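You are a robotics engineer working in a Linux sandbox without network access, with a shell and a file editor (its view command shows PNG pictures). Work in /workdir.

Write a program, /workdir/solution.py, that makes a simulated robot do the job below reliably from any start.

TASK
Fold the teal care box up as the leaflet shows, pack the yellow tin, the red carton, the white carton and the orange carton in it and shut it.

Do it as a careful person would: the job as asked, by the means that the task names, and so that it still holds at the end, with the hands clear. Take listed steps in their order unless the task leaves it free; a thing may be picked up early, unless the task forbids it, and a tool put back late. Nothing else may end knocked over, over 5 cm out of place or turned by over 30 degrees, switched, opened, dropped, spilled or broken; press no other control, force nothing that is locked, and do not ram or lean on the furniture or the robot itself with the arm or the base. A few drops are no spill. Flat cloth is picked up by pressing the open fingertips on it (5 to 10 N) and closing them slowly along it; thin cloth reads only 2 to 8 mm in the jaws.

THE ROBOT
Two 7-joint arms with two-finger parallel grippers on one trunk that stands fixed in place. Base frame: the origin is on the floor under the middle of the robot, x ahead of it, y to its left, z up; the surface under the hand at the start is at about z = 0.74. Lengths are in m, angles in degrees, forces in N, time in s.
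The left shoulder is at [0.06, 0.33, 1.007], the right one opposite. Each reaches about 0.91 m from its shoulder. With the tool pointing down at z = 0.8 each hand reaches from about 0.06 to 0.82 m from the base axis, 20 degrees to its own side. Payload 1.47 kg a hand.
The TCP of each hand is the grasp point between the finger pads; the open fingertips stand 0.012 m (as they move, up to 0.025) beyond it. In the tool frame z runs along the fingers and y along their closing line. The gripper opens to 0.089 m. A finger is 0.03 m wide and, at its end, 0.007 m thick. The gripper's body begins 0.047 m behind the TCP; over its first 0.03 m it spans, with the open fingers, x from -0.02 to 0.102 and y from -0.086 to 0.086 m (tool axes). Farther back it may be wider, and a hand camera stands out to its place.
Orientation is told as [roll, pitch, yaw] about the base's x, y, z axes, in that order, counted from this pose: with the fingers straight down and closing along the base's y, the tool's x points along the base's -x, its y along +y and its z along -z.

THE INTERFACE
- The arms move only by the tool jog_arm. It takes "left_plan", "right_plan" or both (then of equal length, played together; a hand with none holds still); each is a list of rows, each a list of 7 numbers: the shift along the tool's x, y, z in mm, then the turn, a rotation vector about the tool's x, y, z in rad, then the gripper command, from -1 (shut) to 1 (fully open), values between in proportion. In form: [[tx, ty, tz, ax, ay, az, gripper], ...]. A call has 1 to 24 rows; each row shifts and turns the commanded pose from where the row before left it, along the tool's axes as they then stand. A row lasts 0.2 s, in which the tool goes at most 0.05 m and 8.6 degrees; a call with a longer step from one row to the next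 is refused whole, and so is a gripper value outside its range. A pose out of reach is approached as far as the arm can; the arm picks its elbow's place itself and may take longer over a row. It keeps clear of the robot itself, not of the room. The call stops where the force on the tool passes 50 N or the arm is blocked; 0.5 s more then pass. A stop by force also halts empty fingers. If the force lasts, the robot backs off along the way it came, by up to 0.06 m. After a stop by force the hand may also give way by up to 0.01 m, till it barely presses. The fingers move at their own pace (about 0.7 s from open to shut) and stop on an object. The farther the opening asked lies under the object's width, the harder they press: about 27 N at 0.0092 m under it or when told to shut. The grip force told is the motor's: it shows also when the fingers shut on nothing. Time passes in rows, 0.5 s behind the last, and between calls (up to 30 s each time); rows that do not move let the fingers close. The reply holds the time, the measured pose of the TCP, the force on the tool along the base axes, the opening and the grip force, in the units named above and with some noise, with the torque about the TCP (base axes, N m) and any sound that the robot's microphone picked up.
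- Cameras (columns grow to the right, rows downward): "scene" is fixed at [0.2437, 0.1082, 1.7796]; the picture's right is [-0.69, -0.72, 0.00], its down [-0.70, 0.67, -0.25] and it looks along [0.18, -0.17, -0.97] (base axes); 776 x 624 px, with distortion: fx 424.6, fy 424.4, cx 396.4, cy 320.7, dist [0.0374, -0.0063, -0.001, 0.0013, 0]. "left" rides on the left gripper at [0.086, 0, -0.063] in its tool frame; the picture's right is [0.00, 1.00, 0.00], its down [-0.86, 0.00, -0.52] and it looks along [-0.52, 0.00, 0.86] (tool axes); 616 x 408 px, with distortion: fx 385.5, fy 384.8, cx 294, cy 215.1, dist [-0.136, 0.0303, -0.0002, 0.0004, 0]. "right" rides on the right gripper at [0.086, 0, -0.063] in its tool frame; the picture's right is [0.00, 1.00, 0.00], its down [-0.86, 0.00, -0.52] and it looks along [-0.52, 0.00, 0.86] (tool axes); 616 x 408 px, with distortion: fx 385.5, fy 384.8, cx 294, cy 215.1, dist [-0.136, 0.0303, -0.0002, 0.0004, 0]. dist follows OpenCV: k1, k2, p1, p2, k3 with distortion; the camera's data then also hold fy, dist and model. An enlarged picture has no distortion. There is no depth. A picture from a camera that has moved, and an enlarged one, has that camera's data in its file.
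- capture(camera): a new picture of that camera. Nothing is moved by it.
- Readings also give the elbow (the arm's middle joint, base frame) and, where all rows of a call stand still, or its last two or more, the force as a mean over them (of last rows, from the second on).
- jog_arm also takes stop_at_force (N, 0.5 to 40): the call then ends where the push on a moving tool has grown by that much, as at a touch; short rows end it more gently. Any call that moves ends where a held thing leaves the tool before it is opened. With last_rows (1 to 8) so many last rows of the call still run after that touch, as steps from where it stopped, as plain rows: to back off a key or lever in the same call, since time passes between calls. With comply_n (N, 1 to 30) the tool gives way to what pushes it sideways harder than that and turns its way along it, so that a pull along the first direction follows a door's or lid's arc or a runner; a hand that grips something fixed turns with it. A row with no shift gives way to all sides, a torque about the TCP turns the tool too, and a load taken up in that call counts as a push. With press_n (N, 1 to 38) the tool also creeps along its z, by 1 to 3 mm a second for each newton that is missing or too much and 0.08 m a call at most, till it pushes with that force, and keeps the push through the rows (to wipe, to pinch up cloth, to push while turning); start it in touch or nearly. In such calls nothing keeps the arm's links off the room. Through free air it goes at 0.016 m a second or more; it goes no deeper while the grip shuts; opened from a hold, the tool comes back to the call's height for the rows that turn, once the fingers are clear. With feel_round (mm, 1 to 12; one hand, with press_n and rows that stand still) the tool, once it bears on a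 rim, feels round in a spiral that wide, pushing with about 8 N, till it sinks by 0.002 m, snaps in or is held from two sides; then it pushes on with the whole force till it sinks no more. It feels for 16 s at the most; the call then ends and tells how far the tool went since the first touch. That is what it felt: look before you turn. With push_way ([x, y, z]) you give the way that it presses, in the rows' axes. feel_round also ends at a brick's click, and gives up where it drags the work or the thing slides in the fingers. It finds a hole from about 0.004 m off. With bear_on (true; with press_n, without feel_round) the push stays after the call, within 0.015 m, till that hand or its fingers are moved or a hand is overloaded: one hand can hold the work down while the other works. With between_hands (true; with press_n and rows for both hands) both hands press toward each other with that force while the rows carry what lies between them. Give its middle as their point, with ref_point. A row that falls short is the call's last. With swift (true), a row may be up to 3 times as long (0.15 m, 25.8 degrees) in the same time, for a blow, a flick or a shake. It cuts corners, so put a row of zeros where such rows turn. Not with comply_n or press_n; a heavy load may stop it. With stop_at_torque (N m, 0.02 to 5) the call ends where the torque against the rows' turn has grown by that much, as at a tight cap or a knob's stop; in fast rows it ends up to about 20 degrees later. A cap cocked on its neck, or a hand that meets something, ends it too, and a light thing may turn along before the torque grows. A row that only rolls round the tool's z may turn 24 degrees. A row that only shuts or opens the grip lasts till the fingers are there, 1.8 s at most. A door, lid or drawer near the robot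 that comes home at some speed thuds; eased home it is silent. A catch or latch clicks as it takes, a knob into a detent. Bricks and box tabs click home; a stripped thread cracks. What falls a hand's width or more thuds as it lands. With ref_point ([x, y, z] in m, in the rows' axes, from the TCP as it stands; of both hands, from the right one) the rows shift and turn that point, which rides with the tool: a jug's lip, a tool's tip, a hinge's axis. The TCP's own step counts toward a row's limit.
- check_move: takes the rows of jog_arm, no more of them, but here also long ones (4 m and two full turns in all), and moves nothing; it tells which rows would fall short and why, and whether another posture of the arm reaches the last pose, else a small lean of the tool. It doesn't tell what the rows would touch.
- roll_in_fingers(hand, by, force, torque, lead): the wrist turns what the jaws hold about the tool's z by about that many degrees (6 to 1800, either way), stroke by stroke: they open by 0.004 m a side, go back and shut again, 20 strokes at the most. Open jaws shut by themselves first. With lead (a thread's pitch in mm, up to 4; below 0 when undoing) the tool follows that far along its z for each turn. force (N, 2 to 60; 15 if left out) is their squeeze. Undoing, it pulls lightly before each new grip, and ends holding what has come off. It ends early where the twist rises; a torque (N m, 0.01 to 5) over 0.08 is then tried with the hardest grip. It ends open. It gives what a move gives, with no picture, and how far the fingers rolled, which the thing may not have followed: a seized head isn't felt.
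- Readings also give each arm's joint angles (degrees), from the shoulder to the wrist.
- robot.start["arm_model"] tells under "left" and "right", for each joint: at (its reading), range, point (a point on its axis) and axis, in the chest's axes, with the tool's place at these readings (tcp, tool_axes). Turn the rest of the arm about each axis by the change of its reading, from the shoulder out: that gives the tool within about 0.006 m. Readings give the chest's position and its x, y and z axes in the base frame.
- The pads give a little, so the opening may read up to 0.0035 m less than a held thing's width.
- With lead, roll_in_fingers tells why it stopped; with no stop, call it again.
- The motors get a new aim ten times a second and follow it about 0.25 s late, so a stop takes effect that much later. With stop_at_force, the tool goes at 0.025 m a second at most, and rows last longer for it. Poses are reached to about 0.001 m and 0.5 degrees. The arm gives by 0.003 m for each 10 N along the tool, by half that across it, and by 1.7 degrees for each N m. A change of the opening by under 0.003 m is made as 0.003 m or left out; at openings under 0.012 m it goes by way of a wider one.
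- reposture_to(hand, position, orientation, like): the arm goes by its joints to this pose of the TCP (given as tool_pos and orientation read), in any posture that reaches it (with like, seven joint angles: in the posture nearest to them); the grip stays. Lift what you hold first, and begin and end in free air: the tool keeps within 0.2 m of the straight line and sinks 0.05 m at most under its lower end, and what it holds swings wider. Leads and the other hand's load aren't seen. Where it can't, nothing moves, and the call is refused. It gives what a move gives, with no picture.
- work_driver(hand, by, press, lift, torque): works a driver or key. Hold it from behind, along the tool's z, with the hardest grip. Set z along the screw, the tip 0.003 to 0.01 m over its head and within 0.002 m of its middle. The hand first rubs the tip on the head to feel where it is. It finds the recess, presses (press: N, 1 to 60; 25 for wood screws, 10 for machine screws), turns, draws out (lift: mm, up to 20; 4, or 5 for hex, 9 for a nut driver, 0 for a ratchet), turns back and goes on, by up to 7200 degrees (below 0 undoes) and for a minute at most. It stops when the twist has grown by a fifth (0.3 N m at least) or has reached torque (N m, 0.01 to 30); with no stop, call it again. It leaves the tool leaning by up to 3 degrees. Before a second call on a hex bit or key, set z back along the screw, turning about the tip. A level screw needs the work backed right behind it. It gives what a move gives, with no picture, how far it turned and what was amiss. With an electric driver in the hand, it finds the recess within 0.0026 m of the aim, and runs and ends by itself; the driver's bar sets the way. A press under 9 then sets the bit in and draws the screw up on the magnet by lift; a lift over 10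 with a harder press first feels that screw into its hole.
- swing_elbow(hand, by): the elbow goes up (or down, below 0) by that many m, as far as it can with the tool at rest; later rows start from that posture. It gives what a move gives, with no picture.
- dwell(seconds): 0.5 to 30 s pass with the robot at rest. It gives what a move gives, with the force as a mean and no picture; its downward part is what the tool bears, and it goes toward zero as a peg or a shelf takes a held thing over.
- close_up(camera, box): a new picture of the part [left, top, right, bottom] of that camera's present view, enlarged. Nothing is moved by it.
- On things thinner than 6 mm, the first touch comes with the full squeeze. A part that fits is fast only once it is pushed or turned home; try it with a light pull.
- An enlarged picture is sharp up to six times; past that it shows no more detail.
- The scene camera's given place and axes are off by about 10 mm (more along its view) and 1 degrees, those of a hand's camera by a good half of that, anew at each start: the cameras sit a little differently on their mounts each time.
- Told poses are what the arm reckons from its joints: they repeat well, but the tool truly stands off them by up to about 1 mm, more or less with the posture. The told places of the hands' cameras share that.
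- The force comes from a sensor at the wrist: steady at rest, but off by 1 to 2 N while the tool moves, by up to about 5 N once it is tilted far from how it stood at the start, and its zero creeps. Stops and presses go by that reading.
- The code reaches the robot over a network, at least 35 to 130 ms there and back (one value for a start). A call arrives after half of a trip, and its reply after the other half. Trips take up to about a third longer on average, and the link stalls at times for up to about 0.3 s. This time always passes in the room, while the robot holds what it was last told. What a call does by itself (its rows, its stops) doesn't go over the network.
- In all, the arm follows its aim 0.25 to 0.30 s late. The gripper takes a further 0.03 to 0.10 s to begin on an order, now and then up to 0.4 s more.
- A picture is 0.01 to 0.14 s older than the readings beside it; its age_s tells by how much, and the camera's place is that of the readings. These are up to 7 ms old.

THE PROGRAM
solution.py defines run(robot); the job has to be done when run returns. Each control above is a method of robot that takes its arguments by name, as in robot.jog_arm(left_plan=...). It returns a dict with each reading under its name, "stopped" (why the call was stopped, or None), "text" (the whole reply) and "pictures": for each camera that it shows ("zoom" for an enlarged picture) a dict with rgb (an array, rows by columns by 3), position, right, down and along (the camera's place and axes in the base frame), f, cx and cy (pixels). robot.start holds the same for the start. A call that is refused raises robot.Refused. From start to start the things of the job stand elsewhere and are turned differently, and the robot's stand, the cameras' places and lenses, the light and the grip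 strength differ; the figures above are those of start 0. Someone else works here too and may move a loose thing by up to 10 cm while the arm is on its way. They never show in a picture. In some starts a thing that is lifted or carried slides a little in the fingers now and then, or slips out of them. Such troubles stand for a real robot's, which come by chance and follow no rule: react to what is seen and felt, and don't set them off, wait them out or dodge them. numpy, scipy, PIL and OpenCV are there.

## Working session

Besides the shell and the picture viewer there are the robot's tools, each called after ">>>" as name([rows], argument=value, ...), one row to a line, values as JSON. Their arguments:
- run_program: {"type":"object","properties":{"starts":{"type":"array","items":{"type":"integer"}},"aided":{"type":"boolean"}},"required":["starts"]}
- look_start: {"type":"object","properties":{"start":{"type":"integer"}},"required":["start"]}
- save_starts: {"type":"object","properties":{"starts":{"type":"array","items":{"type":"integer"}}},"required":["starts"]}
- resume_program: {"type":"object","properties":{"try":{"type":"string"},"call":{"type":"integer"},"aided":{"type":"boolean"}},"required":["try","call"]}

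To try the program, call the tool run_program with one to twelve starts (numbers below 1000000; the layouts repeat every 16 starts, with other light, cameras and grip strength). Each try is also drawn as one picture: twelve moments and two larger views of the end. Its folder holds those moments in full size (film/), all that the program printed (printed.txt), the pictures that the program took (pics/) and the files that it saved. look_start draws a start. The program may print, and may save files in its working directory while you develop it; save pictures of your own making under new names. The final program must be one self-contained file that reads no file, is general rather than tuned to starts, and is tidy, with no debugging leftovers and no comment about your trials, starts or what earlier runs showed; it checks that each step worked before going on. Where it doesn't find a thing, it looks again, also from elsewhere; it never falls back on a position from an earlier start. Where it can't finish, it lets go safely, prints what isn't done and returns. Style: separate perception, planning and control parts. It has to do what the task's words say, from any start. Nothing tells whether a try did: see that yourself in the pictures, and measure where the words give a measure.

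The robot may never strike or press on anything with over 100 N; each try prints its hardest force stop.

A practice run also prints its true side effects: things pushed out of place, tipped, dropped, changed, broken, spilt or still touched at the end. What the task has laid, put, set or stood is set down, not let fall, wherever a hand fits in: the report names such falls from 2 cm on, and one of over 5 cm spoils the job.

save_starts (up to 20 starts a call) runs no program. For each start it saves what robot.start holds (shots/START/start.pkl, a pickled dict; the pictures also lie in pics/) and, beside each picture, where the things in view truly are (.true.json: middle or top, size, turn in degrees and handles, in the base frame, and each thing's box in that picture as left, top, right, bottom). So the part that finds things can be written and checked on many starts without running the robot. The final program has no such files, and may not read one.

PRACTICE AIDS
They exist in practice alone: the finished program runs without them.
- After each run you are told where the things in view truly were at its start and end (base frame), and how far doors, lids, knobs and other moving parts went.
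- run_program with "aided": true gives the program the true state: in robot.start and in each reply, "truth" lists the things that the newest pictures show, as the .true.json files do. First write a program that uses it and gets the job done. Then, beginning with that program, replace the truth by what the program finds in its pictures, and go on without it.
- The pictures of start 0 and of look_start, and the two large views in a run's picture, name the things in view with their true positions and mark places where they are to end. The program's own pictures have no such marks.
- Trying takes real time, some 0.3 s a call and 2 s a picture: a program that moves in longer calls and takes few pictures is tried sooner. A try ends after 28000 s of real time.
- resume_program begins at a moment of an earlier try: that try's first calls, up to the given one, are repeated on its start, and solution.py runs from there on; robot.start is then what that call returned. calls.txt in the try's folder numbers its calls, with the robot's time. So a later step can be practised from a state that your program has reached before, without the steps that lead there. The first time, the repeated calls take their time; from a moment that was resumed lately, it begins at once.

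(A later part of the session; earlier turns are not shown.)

View /workdir/runs/052_start3/film.png

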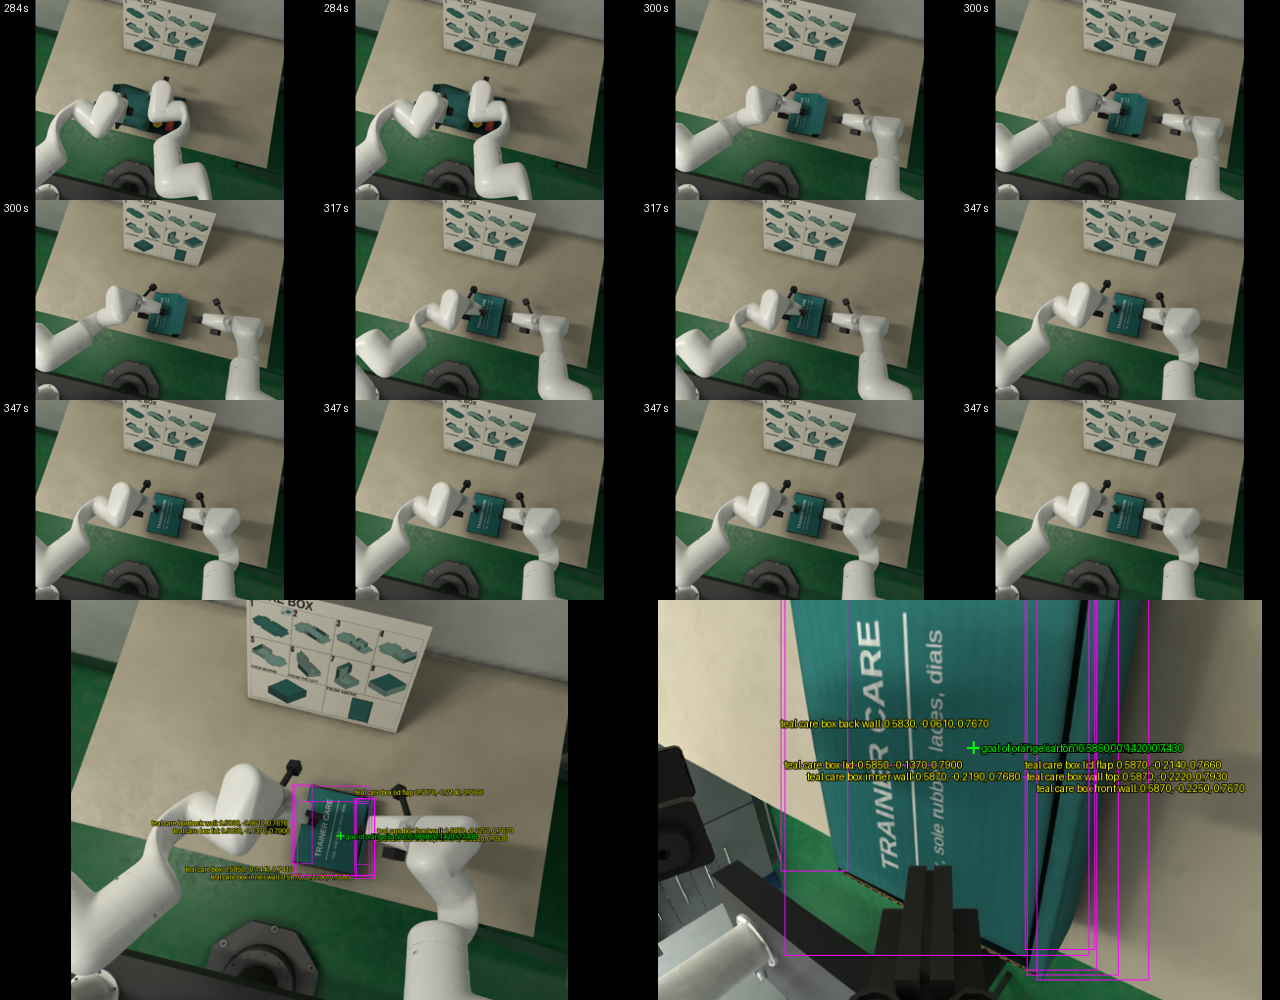

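```bash
cd /workdir; ls; ls src dev runs | head -150; wc -l src/*.py dev/*.py
```

```text
dev
pics
runs
shots
solution.py
src
start0
dev:
build.py
e1.py
e2.py
e3.py
e4.py
fitk.py
geo.py
harness.py
kin.py
l
lib0.py
mont.py
ortho.py
outline.py
rdlog.py
reach.py
true_poses.npy
x1.py
x10.py
x11.py
x12.py
x2.py
x3.py
x4.py
x5.py
x6.py
x7.py
x8.py
x9.py

runs:
002_start3
003_start3
004_start3
005_start3
006_start3
007_start3
008_start3
009_start3
010_start3
011_start3
012_start3
013_start3
014_start3
015_start3
016_start3
017_start3
018_start3
019_start3
020_start3
021_start3
022_start3
023_start3
024_start3
025_start3
026_start3
027_start3
028_start3
029_start3
030_start3
031_start3
032_start3
033_start3
034_start3
035_start3
036_start3
037_start3
038_start3
039_start3
040_start3
041_start3
042_start3
043_start3
044_start3
045_start3
046_start3
047_start3
048_start3
049_start3
050_start3
051_start3
052_start3

src:
a_base.py
c_control.py
d_plan.py
e_job.py
  102 src/a_base.py
  186 src/c_control.py
  107 src/d_plan.py
  219 src/e_job.py
   15 dev/build.py
   13 dev/e1.py
   32 dev/e2.py
    7 dev/e3.py
   18 dev/e4.py
   24 dev/fitk.py
   32 dev/geo.py
   80 dev/harness.py
   39 dev/kin.py
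   72 dev/lib0.py
   17 dev/mont.py
   18 dev/ortho.py
   16 dev/outline.py
   10 dev/rdlog.py
   21 dev/reach.py
   35 dev/x1.py
   24 dev/x10.py
   63 dev/x11.py
    7 dev/x12.py
    8 dev/x2.py
   22 dev/x3.py
   15 dev/x4.py
   18 dev/x5.py
   11 dev/x6.py
   25 dev/x7.py
   10 dev/x8.py
    7 dev/x9.py
 1273 total
```

```bash
cd /workdir; cat src/a_base.py src/c_control.py
```

```text
"""Fold the care box, pack it and shut it.

Parts: geometry and the box's measures, perception (Eyes), control (Arms), planning (paths in the box's frame)
and the job itself (Job). World lengths are in m; lengths in the box's frame are in mm.
"""
import re
from collections import namedtuple

import cv2
import numpy as np
from scipy.optimize import least_squares
from scipy.spatial.transform import Rotation

HANDS = ("left", "right")
X, Y, UP = np.eye(3)
TOOL_DOWN = np.diag([-1.0, 1.0, -1.0])
FULL_OPEN = 88.7


class Trouble(Exception):
    """A step that could not be done."""


def vec(*values):
    return np.array(values, float)


def unit(v):
    v = np.asarray(v, float)
    return v / np.linalg.norm(v)


def sind(angle):
    return np.sin(np.radians(angle))


def cosd(angle):
    return np.cos(np.radians(angle))


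def wrap(angle, period=360.0):
    return (angle + period / 2) % period - period / 2


def turn(axis, angle):
    return Rotation.from_rotvec(unit(axis) * np.radians(angle)).as_matrix()


def rotvec(matrix):
    return Rotation.from_matrix(matrix).as_rotvec()


def tool_axes(along, camera_side):
    """The tool's axes, from the way the fingers point and the side that the hand camera is on."""
    z = unit(along)
    x = unit(camera_side - z * (z @ camera_side))
    return np.column_stack([x, np.cross(z, x), z])


def leaning(towards, angle):
    """The way the fingers point when the hand, tips down, leans by that angle towards a level direction."""
    return -unit(towards) * sind(angle) - UP * cosd(angle)


def fingertip_reach(opening):
    """How far the fingertips stand beyond the TCP at an opening (mm): the fingers swing on links."""
    return np.sqrt(55.0 ** 2 - (opening / 2 - 9.0) ** 2) - 29.7


# A pose of a hand: TCP (m), tool axes, opening (mm), and the force (N) that it is to exert at a point (m).
Pose = namedtuple("Pose", "position axes opening force point", defaults=(None, None))


class BoxFrame:
    """Origin under the middle of the box's floor, y towards the lid, x away from the robot, z up, in mm.

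    The box and the robot are both symmetric, so the frame is simply mirrored when the lid lies to the right.
    """

    def __init__(self, centre, yaw, table):
        self.origin = vec(centre[0], centre[1], table)
        self.yaw = wrap(yaw)
        self.side = 1.0 if abs(self.yaw) < 90 else -1.0
        self.axes = turn(UP, yaw) @ np.diag([self.side, 1.0, 1.0])

    def world(self, point):
        return self.origin + np.asarray(point, float) @ self.axes.T / 1000

    def local(self, point):
        return (np.asarray(point, float) - self.origin) @ self.axes * 1000


# The blank's measures (mm): creases, free edges and the card's half thickness.
HALF_CARD = 1.5
SIDE_CREASE, SIDE_WIDTH = 101.5, 51.0
EAR_CREASE = 78.2
END_CREASE, WALL_HEIGHT = 81.6, 51.0
ROLL_WIDTH, INNER_HEIGHT = 6.7, 49.3
LID_CREASE, LID_LENGTH = 132.6, 153.0
WING_CREASE, WING_WIDTH = 97.0, 43.5
FLAP_CREASE, FLAP_WIDTH = 285.6, 43.5


# ---------------------------------------------------------------------------------------------------------------
# Control
# ---------------------------------------------------------------------------------------------------------------

class Kinematics:
    """One arm's chain: places of its joints, inverse kinematics and how it gives under load."""

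    JOINT_STIFFNESS = vec(1000, 1050, 850, 850, 800, 650, 650)   # N m / rad
    TOOL_GIVE = vec(0.15, 0.15, 0.3) / 1000   # m / N
    TOOL_TWIST = np.radians(1.7)   # rad / (N m)

    def __init__(self, start, hand):
        model = start["arm_model"][hand]
        chest, axes = np.array(start["chest position"]), np.array(start["chest axes"]).T
        self.zero = np.radians(model["at"])
        self.limits = np.radians(model["range"])
        self.points = np.array(model["point"]) @ axes.T + chest
        self.axes = np.array([unit(axes @ a) for a in model["axis"]])
        self.tcp = axes @ np.array(model["tcp"]) + chest
        self.tool = Rotation.from_matrix(axes @ np.array(model["tool_axes"]).T).as_matrix()
        self.skew = [np.cross(np.eye(3), a) for a in self.axes]

    def forward(self, joints):
        """TCP, tool axes, a point on each joint's axis and the Jacobian."""
        rot, shift, points, axes = np.eye(3), np.zeros(3), [], []
        for angle, point, axis, skew in zip(joints - self.zero, self.points, self.axes, self.skew):
            step = np.eye(3) + np.sin(angle) * skew + (1 - np.cos(angle)) * skew @ skew
            points.append(rot @ point + shift)
            axes.append(rot @ axis)
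            shift = shift + rot @ (point - step @ point)
            rot = rot @ step
        tcp, points, axes = rot @ self.tcp + shift, np.array(points), np.array(axes)
        return tcp, rot @ self.tool, points, np.vstack([np.cross(axes, tcp - points).T, axes.T])

    def inverse(self, pose, seed, steps=40):
        """The joint angles for a pose, near the seed, and the distance that is left."""
        joints, weights = np.array(seed, float), vec(1, 1, 1, 0.3, 0.3, 0.3)
        for _ in range(steps):
            tcp, axes, _, jacobian = self.forward(joints)
            error = np.r_[pose.position - tcp, rotvec(pose.axes @ axes.T)] * weights
            miss = np.linalg.norm(error)
            if miss < 5e-4:
                break
            jacobian = jacobian * weights[:, None]
            joints += jacobian.T @ np.linalg.solve(jacobian @ jacobian.T + 3e-4 * np.eye(6), error * min(1, 0.1 / miss))
            joints = np.clip(joints, *self.limits.T)
        return joints, miss

    def aim(self, pose, joints):
        """What to ask of the springy arm so that it stands in the pose while exerting the pose's force."""
        if pose.force is None:
            return pose
        jacobian = self.forward(self.inverse(pose, joints, 6)[0])[3]
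        wrench = np.r_[pose.force, np.cross(pose.point - pose.position, pose.force)]
        give = jacobian @ (jacobian.T @ wrench / self.JOINT_STIFFNESS)
        give += np.r_[pose.axes @ (pose.force @ pose.axes * self.TOOL_GIVE), wrench[3:] * self.TOOL_TWIST]
        return Pose(pose.position + give[:3], Rotation.from_rotvec(give[3:]).as_matrix() @ pose.axes, pose.opening)


class Arms:
    """Moves both hands through poses in the base frame and keeps the newest readings."""

    ROWS_PER_CALL = 24
    HOME_JOINTS = vec(20, 10, 0, 95, 0, 70, 0)

    def __init__(self, robot):
        self.robot = robot
        self.state = dict(robot.start)
        self.chain = {hand: Kinematics(robot.start, hand) for hand in HANDS}
        self.aims = {hand: self.pose(hand) for hand in HANDS}
        self.loads = {}
        self.clicks = 0

    def call(self, name, **arguments):
        reply = getattr(self.robot, name)(**arguments)
        self.state.update(reply)
        self.clicks += str(reply.get("heard", "")).count("click")
        return reply

    def pose(self, hand):
        axes = Rotation.from_euler("xyz", self.state[hand + "_orientation"], degrees=True).as_matrix() @ TOOL_DOWN
        return Pose(np.array(self.state[hand + "_tool_pos"]), axes, self.opening(hand))

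    def opening(self, hand):
        return float(np.clip(self.state[hand + "_gripper_width"] * 1000, 0, FULL_OPEN))

    def force(self, hand):
        """The force on the tool."""
        return np.array(self.state[hand + "_ft_force"])

    def joints(self, hand):
        return np.radians(self.state[hand + "_joint angles"])

    def reposture(self, hand, pose):
        """Goes to a pose in free air, into the elbow-up posture that leaves the wrist most room to turn."""
        chain = self.chain[hand]
        found = [chain.inverse(pose, np.radians(self.HOME_JOINTS + vec(0, 0, 0, 0, 0, 0, roll)))
                 for roll in (-110, 0, 110)]
        like = min(found, key=lambda f: 1000 * f[1] + np.abs(f[0][[2, 4, 6]]).sum())[0]
        angles = Rotation.from_matrix(pose.axes @ TOOL_DOWN).as_euler("xyz", degrees=True)
        self.call("reposture_to", hand=hand, position=pose.position.tolist(), orientation=angles.tolist(),
                  like=np.degrees(like).tolist())
        self.aims[hand] = pose._replace(opening=self.aims[hand].opening, force=None)

    def follow(self, paths, step=45.0, rest=0, carrying=False, **options):
        """Plays lists of poses, one list for each hand named, at most `step` mm a row.

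        Tells if it ended early, by a touch that was asked for or because the thing carried left the fingers.
        Card that springs out from between the fingers stops a call too; then the path is taken up again.
        """
        plans, stops = self._rows(paths, step / 1000, rest), 0
        self.loads.update(dict.fromkeys(paths))
        while any(plans.values()):
            part = {hand + "_plan": self._relative(hand, plan[:self.ROWS_PER_CALL]) for hand, plan in plans.items()}
            reply = self.call("jog_arm", **part, **options)
            why = reply["stopped"] or ""
            if any("out of reach" in key for key in reply):
                self._settle(paths)
                raise Trouble("a pose was out of the arm's reach")
            if not why:
                plans = {hand: plan[self.ROWS_PER_CALL:] for hand, plan in plans.items()}
                continue
            self._settle(HANDS)
            lost, stops = "left the tool" in why, stops + 1
            if stops > 8 or not lost and "stop_at_force" not in options:
                raise Trouble("the arm met something: " + why)
            for hand, load in list(self.loads.items()):
                if load:
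                    self.move(hand, load, step=8)
            if carrying or not lost:
                return True
            row = int(re.search(r"row (\d+)", why).group(1))
            plans = {hand: plan[min(row, len(plan) - 1):] for hand, plan in plans.items()}
            lead = self._rows({hand: plan[:1] for hand, plan in plans.items()}, min(step, 12) / 1000, 0)
            plans = {hand: lead[hand] + plan[1:] for hand, plan in plans.items()}
        self.loads.update({hand: path[-1] for hand, path in paths.items() if path[-1].force is not None})
        return False

    def _settle(self, hands):
        """After a stop the robot takes the measured pose for the commanded one."""
        for hand in hands:
            self.aims[hand] = self.pose(hand)._replace(opening=self.aims[hand].opening)

    def move(self, hand, *poses, **options):
        return self.follow({hand: poses}, **options)

    def steer(self, hand, poses, most=0.01):
        """Goes through poses one by one, each time making up for what the arm gave under its load at the last."""
        for pose in poses:
            give = self.aims[hand].position - self.pose(hand).position
            give *= min(1.0, most / max(np.linalg.norm(give), 1e-9))
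            self.move(hand, Pose(pose.position + give, pose.axes, pose.opening), step=10)

    def feel(self, hand, pose, force=3.0, step=4.0):
        """Goes slowly towards a pose and tells if the hand touched something on the way."""
        return self.move(hand, pose, step=step, stop_at_force=force)

    def _rows(self, paths, step, rest):
        count = max(len(path) for path in paths.values())
        last = {hand: self.aims[hand] for hand in paths}
        plans = {hand: [] for hand in paths}
        for index in range(count):
            goals = {hand: self.chain[hand].aim(path[min(index, len(path) - 1)], self.joints(hand))
                     for hand, path in paths.items()}
            turns = {hand: rotvec(last[hand].axes.T @ goals[hand].axes) for hand in paths}
            rows = int(np.ceil(max(1e-3, *(np.linalg.norm(goals[h].position - last[h].position) / step for h in paths),
                                   *(np.linalg.norm(t) / np.radians(8.4) for t in turns.values()))))
            for hand, goal in goals.items():
                begin = last[hand]
                plans[hand] += [Pose(begin.position + (goal.position - begin.position) * part,
                                     begin.axes @ Rotation.from_rotvec(turns[hand] * part).as_matrix(), goal.opening)
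                                for part in np.arange(1, rows + 1) / rows]
            last = goals
        return {hand: plan + plan[-1:] * rest for hand, plan in plans.items()}

    def _relative(self, hand, poses):
        rows = []
        for pose in poses:
            last = self.aims[hand]
            rows.append([*(last.axes.T @ (pose.position - last.position) * 1000).tolist(),
                         *rotvec(last.axes.T @ pose.axes).tolist(),
                         float(np.clip(2 * pose.opening / FULL_OPEN - 1, -1, 1))])
            self.aims[hand] = pose
        return rows
```

```bash
cd /workdir; cat src/d_plan.py src/e_job.py
```

```text
# ---------------------------------------------------------------------------------------------------------------
# Planning: paths of the fingers in the box's frame
# ---------------------------------------------------------------------------------------------------------------

class Fingers:
    """One way of holding the hand, and the fingertip that does the work.

    With `finger` (the side that it is on) the working point is the lower edge of that finger's pad; without, it is
    the middle between the tips.
    """

    HALF_WIDTH = 15.0
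    PROFILE = [(0.0, 0.0), (4.0, 0.0), (7.0, 3.0), (13.0, 10.0)]   # (behind the pad, above the tip)

    def __init__(self, along, camera_side, opening=0.0, finger=None):
        self.along, self.camera_side, self.opening, self.finger = along, camera_side, opening, finger
        wide, across, _ = tool_axes(along, camera_side).T
        backs = [across, -across] if finger is None else [across * np.sign(across @ finger)]
        self.offset = along * fingertip_reach(opening) + np.mean(backs, axis=0) * opening / 2
        self.corners = np.array([wide * w + back * b - along * h for w in (-self.HALF_WIDTH, self.HALF_WIDTH)
                                 for back in backs for b, h in self.PROFILE])

    def opened(self, opening):
        return Fingers(self.along, self.camera_side, opening, self.finger)

    def extent(self, way):
        """How far the fingertip stands out from its working point in a direction."""
        return (self.corners @ way).max()

    def at(self, box, point, force=None):
        return Pose(box.world(point - self.offset), tool_axes(box.axes @ self.along, box.axes @ self.camera_side),
                    self.opening, None if force is None else box.axes @ force, box.world(point))

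    def point(self, box, pose):
        return box.local(pose.position) + self.offset


class Fold:
    """A panel on its crease: `out` is the way that it lies unfolded, `up` the way that it stands at 90 degrees."""

    def __init__(self, crease, out, up, width, moment):
        self.crease, self.out, self.up, self.width = crease, out, up, width
        self.moment = moment   # N mm: what the crease resists with

    def radial(self, angle):
        return self.out * cosd(angle) + self.up * sind(angle)

    def onwards(self, angle):
        return self.radial(angle + 90)

    def outside(self, gap, height):
        """A point beyond the free edge of the panel as it lies flat, at a height over the table."""
        return self.crease + self.out * (self.width + gap) + UP * (height - HALF_CARD)

    def contact(self, fingers, angle, overlap):
        """Where the fingertip is when it reaches that far past the free edge and just touches the panel."""
        onwards = self.onwards(angle)
        if fingers.along @ onwards < 0 and fingers.along @ self.out < 0 and angle < 90:
            side = unit(self.onwards(0) - fingers.along * (fingers.along @ self.onwards(0)))
            edge = self.crease + self.radial(angle) * self.width - onwards * HALF_CARD
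            return edge + fingers.along * overlap - side * fingers.extent(side)
        return self.face(fingers, angle, self.width - overlap)

    def face(self, fingers, angle, radius):
        """Where the fingertip is when it touches the panel's outer face."""
        onwards = self.onwards(angle)
        return self.crease + self.radial(angle) * radius - onwards * (HALF_CARD + fingers.extent(onwards))

    def push(self, angle, radius):
        return self.onwards(angle) * self.moment / radius

    def prising(self, box, fingers, contact, angle, grip):
        """From a touch on the flat panel's edge: press on that edge, and take it up along its arc by friction."""
        hinge = contact - self.out * self.width
        path = [fingers.at(box, contact, -self.out * grip)]
        for a in np.linspace(0, angle, 9)[1:]:
            bent = min(1.0, a / 20)
            path.append(fingers.at(box, hinge + self.radial(a) * self.width,
                                   -self.radial(a) * grip + self.push(a, self.width) * bent))
        return path

    def folding(self, box, fingers, first, last, overlap, grip=0.0):
        """Takes the panel along its arc, the fingertip first under its edge and then on its outer face."""
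        return [fingers.at(box, self.contact(fingers, a, overlap),
                           self.push(a, self.width - overlap) * min(1.0, (a - first) / 25)
                           - self.radial(a) * grip * max(0.0, 1 - a / 60))
                for a in arc(first, last)]

    def angle_at(self, fingers, point):
        """The panel's angle when its outer face lies against the fingertip."""
        arms = point + fingers.corners - self.crease
        reach, height = arms @ self.out, arms @ self.up
        return (np.degrees(np.arctan2(height, reach) + np.arcsin(HALF_CARD / np.hypot(reach, height)))).max()


def arc(first, last, step=9.0):
    return np.linspace(first, last, int(np.ceil(abs(last - first) / step)) + 1)


def flat_fold(x, y, out, width, moment=190.0):
    return Fold(vec(x, y, HALF_CARD), out, UP, width, moment)


def outer_pad(fold, camera_side, lean=3.5):
    """The open gripper with its outer finger's pad towards a panel's edge; the lean keeps the other finger clear."""
    return Fingers(leaning(fold.out, lean), camera_side, FULL_OPEN, fold.out)

# ---------------------------------------------------------------------------------------------------------------
# The job
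# ---------------------------------------------------------------------------------------------------------------

class Job:
    def __init__(self, robot):
        self.arms = Arms(robot)
        self.box = None

    @property
    def lid_hand(self):
        return "left" if self.box.side > 0 else "right"

    @property
    def front_hand(self):
        return "right" if self.box.side > 0 else "left"

    def own_side(self, hand):
        return Y if hand == self.lid_hand else -Y

    def tip_height(self, pose):
        """The height (mm) of the lower fingertip over the table."""
        return (self.box.local(pose.position)[2] + pose.axes[2, 2] * fingertip_reach(pose.opening)
                - abs(pose.axes[2, 1]) * pose.opening / 2)

    def raised(self, pose, height):
        """The pose, unloaded, with the fingertips at least at that height."""
        rise = max(0.0, height - self.tip_height(pose))
        return Pose(pose.position + UP * rise / 1000, pose.axes, pose.opening)

    def route(self, hand, pose, height=75.0):
        """Up, across and down to a pose."""
        return self.leaving(hand, height) + [self.raised(pose, height)] * int(self.tip_height(pose) < height - 5) + [pose]

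    def leaving(self, hand, height):
        """Takes the load off the hand, and only then lifts it."""
        here, path = self.arms.aims[hand], []
        if self.arms.loads.get(hand):
            here = self.arms.pose(hand)._replace(opening=here.opening)
            path = [here, here, self.raised(here, self.tip_height(here) + 4)]
        return path + [self.raised(here, height)] * 2 * int(self.tip_height(here) < height - 5)

    def travel(self, hand, pose, height=75.0):
        return self.arms.move(hand, *self.route(hand, pose, height))

    def tip(self, hand, fingers):
        return fingers.point(self.box, self.arms.pose(hand))

    def resistance(self, hand, way):
        """How hard the hand pushes in a direction of the box's frame."""
        return -self.arms.force(hand) @ self.box.axes @ way

    def holder(self, hand, lean=22.0, camera_side=X):
        return Fingers(leaning(self.own_side(hand), lean), camera_side)

    def hold(self, hand, x, y, press, lean=22.0, camera_side=X, height=75.0):
        """Holds the card down on the table, leaning to the hand's own side to leave room for the other."""
        fingers = self.holder(hand, lean, camera_side)
        spot = vec(x, y, 2 * HALF_CARD + fingers.extent(-UP) - 0.6)
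        self.travel(hand, fingers.at(self.box, spot + UP * 4), height)
        self.arms.move(hand, fingers.at(self.box, spot), fingers.at(self.box, spot, -UP * press), step=6)
        if self.resistance(hand, -UP) < press / 2:
            raise Trouble("found nothing to hold down")

    def let_go(self, hand, height=75.0):
        self.arms.move(hand, *self.leaving(hand, height) or [self.arms.aims[hand]])

    def meet_edge(self, hand, fold, fingers, grip):
        """Slides the fingertip over the table up to a flat panel's edge and presses on it. Tells where that is."""
        box, arms = self.box, self.arms
        self.travel(hand, fingers.at(box, fold.outside(6, 4)))
        arms.move(hand, fingers.at(box, fold.outside(6, -0.5), -UP * 3), step=6)
        height = self.tip(hand, fingers)[2]
        for gap in (0, -3, -6):
            arms.move(hand, fingers.at(box, fold.outside(gap, height), -UP * 2 - fold.out * grip), step=5)
            if self.resistance(hand, -fold.out) > grip / 2:
                return self.tip(hand, fingers)
        raise Trouble("did not meet the panel's edge")

    def prise(self, hand, fold, fingers, angle, grip):
        """Lifts a panel that lies flat on the table far enough for it to keep a bend. Tells if the edge stayed on."""
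        contact = self.meet_edge(hand, fold, fingers, grip)
        self.arms.move(hand, *fold.prising(self.box, fingers, contact, angle, grip))
        return self.resistance(hand, -fold.radial(angle - 20)) > 3.0

    def fold_over(self, hand, fold, camera_side, most, overhangs=False):
        """Folds a panel from flat to well past upright, so that it stands when it has sprung back."""
        box, arms = self.box, self.arms
        pad = outer_pad(fold, camera_side)
        if overhangs:
            scoop = outer_pad(fold, camera_side, 12)
            self.travel(hand, scoop.at(box, fold.outside(8, -8)))
            path = fold.folding(box, scoop, 0, 99, 12, 6)
        else:
            if not self.prise(hand, fold, pad, 45, 14):
                raise Trouble("the edge slipped off the finger")
            path = [pad.at(box, fold.outside(6, 36)), pad.at(box, fold.outside(6, 4)), *fold.folding(box, pad, 18, 99, 11, 6)]
        arms.move(hand, *path)
        fingers, radius = Fingers(-UP, camera_side), fold.width - 10
        clear = fold.crease + fold.out * fold.width * 0.9 + UP * (fold.width + 8)
        arms.move(hand, pad.at(box, clear - UP * 14), pad.at(box, clear), *[fingers.at(box, clear + fold.out * 4)] * 3,
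                  fingers.at(box, clear + fold.out * 4 - UP * 36),
                  *[fingers.at(box, fold.face(fingers, angle, radius), fold.push(angle, radius))
                    for angle in arc(90, most - 8, 12)])
        arms.move(hand, fingers.at(box, fold.face(fingers, most, radius), fold.push(most, radius) * 2), step=4)
        self.angle = fold.angle_at(fingers, self.tip(hand, fingers))
        arms.move(hand, *[fingers.at(box, fold.face(fingers, angle, radius + more))
                          for angle, more in ((150, 0), (130, 2), (110, 4), (90, 7), (75, 24))])

    def fold_ear(self, hand, x, y):
        """Sweeps an ear round with the inner finger and pinches it flat against the side."""
        box, arms = self.box, self.arms
        fold = Fold(vec(x * SIDE_CREASE, y * EAR_CREASE, 20), y * Y, -x * X, 59, 60)
        along = leaning(y * Y, 28 if x > 0 < y else 12)

        def sweeping(angle, radius, outside):
            fingers = Fingers(turn(Y, x * np.interp(angle, [45, 135], [3, 0])) @ along, y * Y, 0.0, -x * X)
            point = fold.face(fingers, angle, radius) + UP * np.interp(angle, [30, 90], [-7, 0])
            return fingers.opened(max(0.0, outside - x * point[0])).at(box, point)

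        path = [sweeping(angle, np.interp(angle, [30, 90, 160], [54, 44, 33]), np.interp(angle, [130, 160], [120, 108]))
                for angle in arc(-28, 160 if y > 0 else 152, 15)]
        arms.move(hand, *self.route(hand, path[0], 80), *path[1:])
        self.pinch = None
        if y < 0:
            return arms.move(hand, *[sweeping(angle, 36, 120) for angle in (135, 115, 95, 75, 60)])
        fingers, middle = Fingers(along, y * Y), vec(x * 100, y * 46, 22)
        arms.move(hand, fingers.at(box, middle), rest=2)
        self.pinch = arms.opening(hand)
        arms.move(hand, *[fingers.opened(34).at(box, middle)] * 3, *[sweeping(angle, 30, 120) for angle in (135, 115, 95, 70)])

    def crease_roll(self):
        box, arms, hand = self.box, self.arms, self.front_hand
        inner = flat_fold(0, -136, -Y, 52.7, 220)
        pad = outer_pad(inner, X)
        if not self.prise(hand, inner, pad, 60, 11):
            raise Trouble("the edge slipped off the finger")
        arms.move(hand, pad.at(box, self.tip(hand, pad) - Y * 35), pad.at(box, inner.outside(8, 10)))
        path = []
        for angle in arc(20, 155):
            fingers = Fingers(leaning(-Y, np.interp(angle, [60, 140], [3.5, -10])), X, np.interp(angle, [60, 120], [FULL_OPEN, 50]), -Y)
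            point = inner.contact(fingers, angle, np.interp(angle, [50, 90], [7, 13]))
            path.append(fingers.at(box, point, inner.push(angle, 45) * min(1.0, (angle - 20) / 25)
                                   - inner.radial(angle) * np.interp(angle, [20, 60, 90, 120], [8, 6, 2, 0])))
        arms.move(hand, *path)
        arms.move(hand, fingers.at(box, vec(0, -112, 45)), fingers.at(box, vec(0, -135, 60)), pad.at(box, vec(0, -175, 62)))

    def raise_front(self):
        box, arms, hand = self.box, self.arms, self.front_hand
        wall = flat_fold(0, -END_CREASE, -Y, 57, 220)
        fingers = Fingers(leaning(-Y, 30), X, FULL_OPEN, -Y)
        arms.move(hand, fingers.at(box, vec(0, -175, 30)), fingers.at(box, vec(0, -152, 3)))
        arms.move(hand, fingers.at(box, vec(0, -147, 0.5)), fingers.at(box, vec(0, -136, 0.5), Y * 5), step=6)
        path = [fingers.at(box, wall.contact(fingers, angle, np.interp(angle, [5, 60], [5, 15])),
                           wall.push(angle, 50) * min(1.0, angle / 25) - wall.radial(angle) * np.interp(angle, [5, 50], [5, 0]))
                for angle in arc(10, 78)]
        arms.move(hand, *path)

    def roll_inner(self):
        box, arms, hand = self.box, self.arms, self.front_hand
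        top = vec(0, -83.4, 52)
        arms.steer(hand, [Fingers(leaning(-Y, lean), X, opening, -Y).at(box, vec(0, y, z)) for lean, opening, y, z in (
            (57, 85, -86, 42), (57, 48, -86, 41), (45, 50, -85.5, 38), (36, 51, -85.5, 35), (30, 50, -85.5, 31), (24, 46, -85, 26),
            (14, 39, -84.5, 23), (3, 29, -84, 21), (-3, 19, -85, 21))], 0.006)
        arms.move(hand, Fingers(-UP, X, 10).at(box, vec(0, -78.2, 22))._replace(opening=0.0), rest=1)
        self.pinch = arms.opening(hand)
        fingers = Fingers(-UP, X)
        arms.move(hand, fingers.opened(36).at(box, vec(0, -78.2, 22)), rest=2)
        arms.move(hand, fingers.opened(36).at(box, vec(0, -78.2, 66)), fingers.at(box, vec(0, -77, 66)), rest=2)
        arms.move(hand, fingers.at(box, vec(0, -77, 54.5)), fingers.at(box, vec(0, -77, 54.2), -UP * 20), step=4, rest=1)
        arms.move(hand, fingers.at(box, vec(0, -77, 75)))

    def raise_back(self):
        """Folds the back wall up by tipping the tray against it while the lid is held flat."""
        box, arms, hand = self.box, self.arms, self.front_hand
        self.hold(self.lid_hand, 0, 215, 28, 22, Y)
        tray, fingers = flat_fold(0, END_CREASE, -Y, 2 * END_CREASE + HALF_CARD), Fingers(leaning(-Y, 45), X)

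        def pushing(angle, gap, force=0.0):
            way = tray.radial(angle)
            point = tray.crease + way * (tray.width + gap + fingers.extent(-way)) + tray.onwards(angle) * 36
            return fingers.at(box, point, -way * force if force else None)

        self.travel(hand, pushing(0, 10))
        arms.move(hand, pushing(0, 0), pushing(0, 0, 8), step=6)
        arms.move(hand, *[pushing(angle, 0, 8) for angle in arc(0, 88, 6)])
        arms.move(hand, *[pushing(angle, 0, 4) for angle in arc(82, 45, 8)], pushing(35, 2), pushing(35, 20),
                  fingers.at(box, vec(0, -70, 190)), self.holder(hand, 28).at(box, vec(0, 70, 180)),
                  self.holder(hand, 28).at(box, vec(0, 145, 60)))
        self.hold(hand, 0, 158, 30, 28, X, 0)

    def lower_tray(self):
        """Tips the tray back onto the table, one hand on its floor and the other letting the lid rise."""
        box, arms = self.box, self.arms
        self.hold(self.lid_hand, 0, 220, 8, 12, X)
        tray, lid = flat_fold(0, END_CREASE, -Y, 2 * END_CREASE), flat_fold(0, END_CREASE, Y, 204)
        pusher = self.holder(self.front_hand, 12)
        lowering = [pusher.at(box, tray.crease + tray.radial(angle) * 100 + tray.onwards(angle) * 5)
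                    for angle in arc(48, 0, 6)]
        arms.move(self.front_hand, *self.leaving(self.front_hand, 100), lowering[0])
        rising = [Fingers(leaning(Y, 12 - angle), X).at(box, lid.crease + lid.radial(angle) * 138 + lid.onwards(angle) * 4)
                  for angle in np.maximum(0, arc(-6, 42, 6))]
        arms.follow({self.front_hand: lowering, self.lid_hand: rising})
        arms.follow({self.front_hand: [self.raised(lowering[-1], 80)],
                     self.lid_hand: [Fingers(-UP, X).at(box, vec(0, 180, 175))]})

    def drag(self, target):
        box, arms = self.box, self.arms
        spots = {self.front_hand: vec(-30, -30, 3.4), self.lid_hand: vec(-30, 200, 3.4)}
        fingers = {hand: self.holder(hand, 15) for hand in HANDS}
        arms.follow({hand: [fingers[hand].at(box, spots[hand] + UP * up) for up in (80, 4)] for hand in HANDS})
        arms.follow({hand: [fingers[hand].at(box, spots[hand], -UP * press) for press in (0, 12)] for hand in HANDS}, step=6)
        path = {}
        for hand in HANDS:
            way = unit(box.local(target.world(spots[hand])) - spots[hand])
            path[hand] = [fingers[hand].at(target, spots[hand] + way * 3, -UP * 12 + way * 5)]
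        arms.follow(path, step=8)
        arms.follow({hand: [fingers[hand].at(target, spots[hand] + UP * up) for up in (2, 80)] for hand in HANDS})
```

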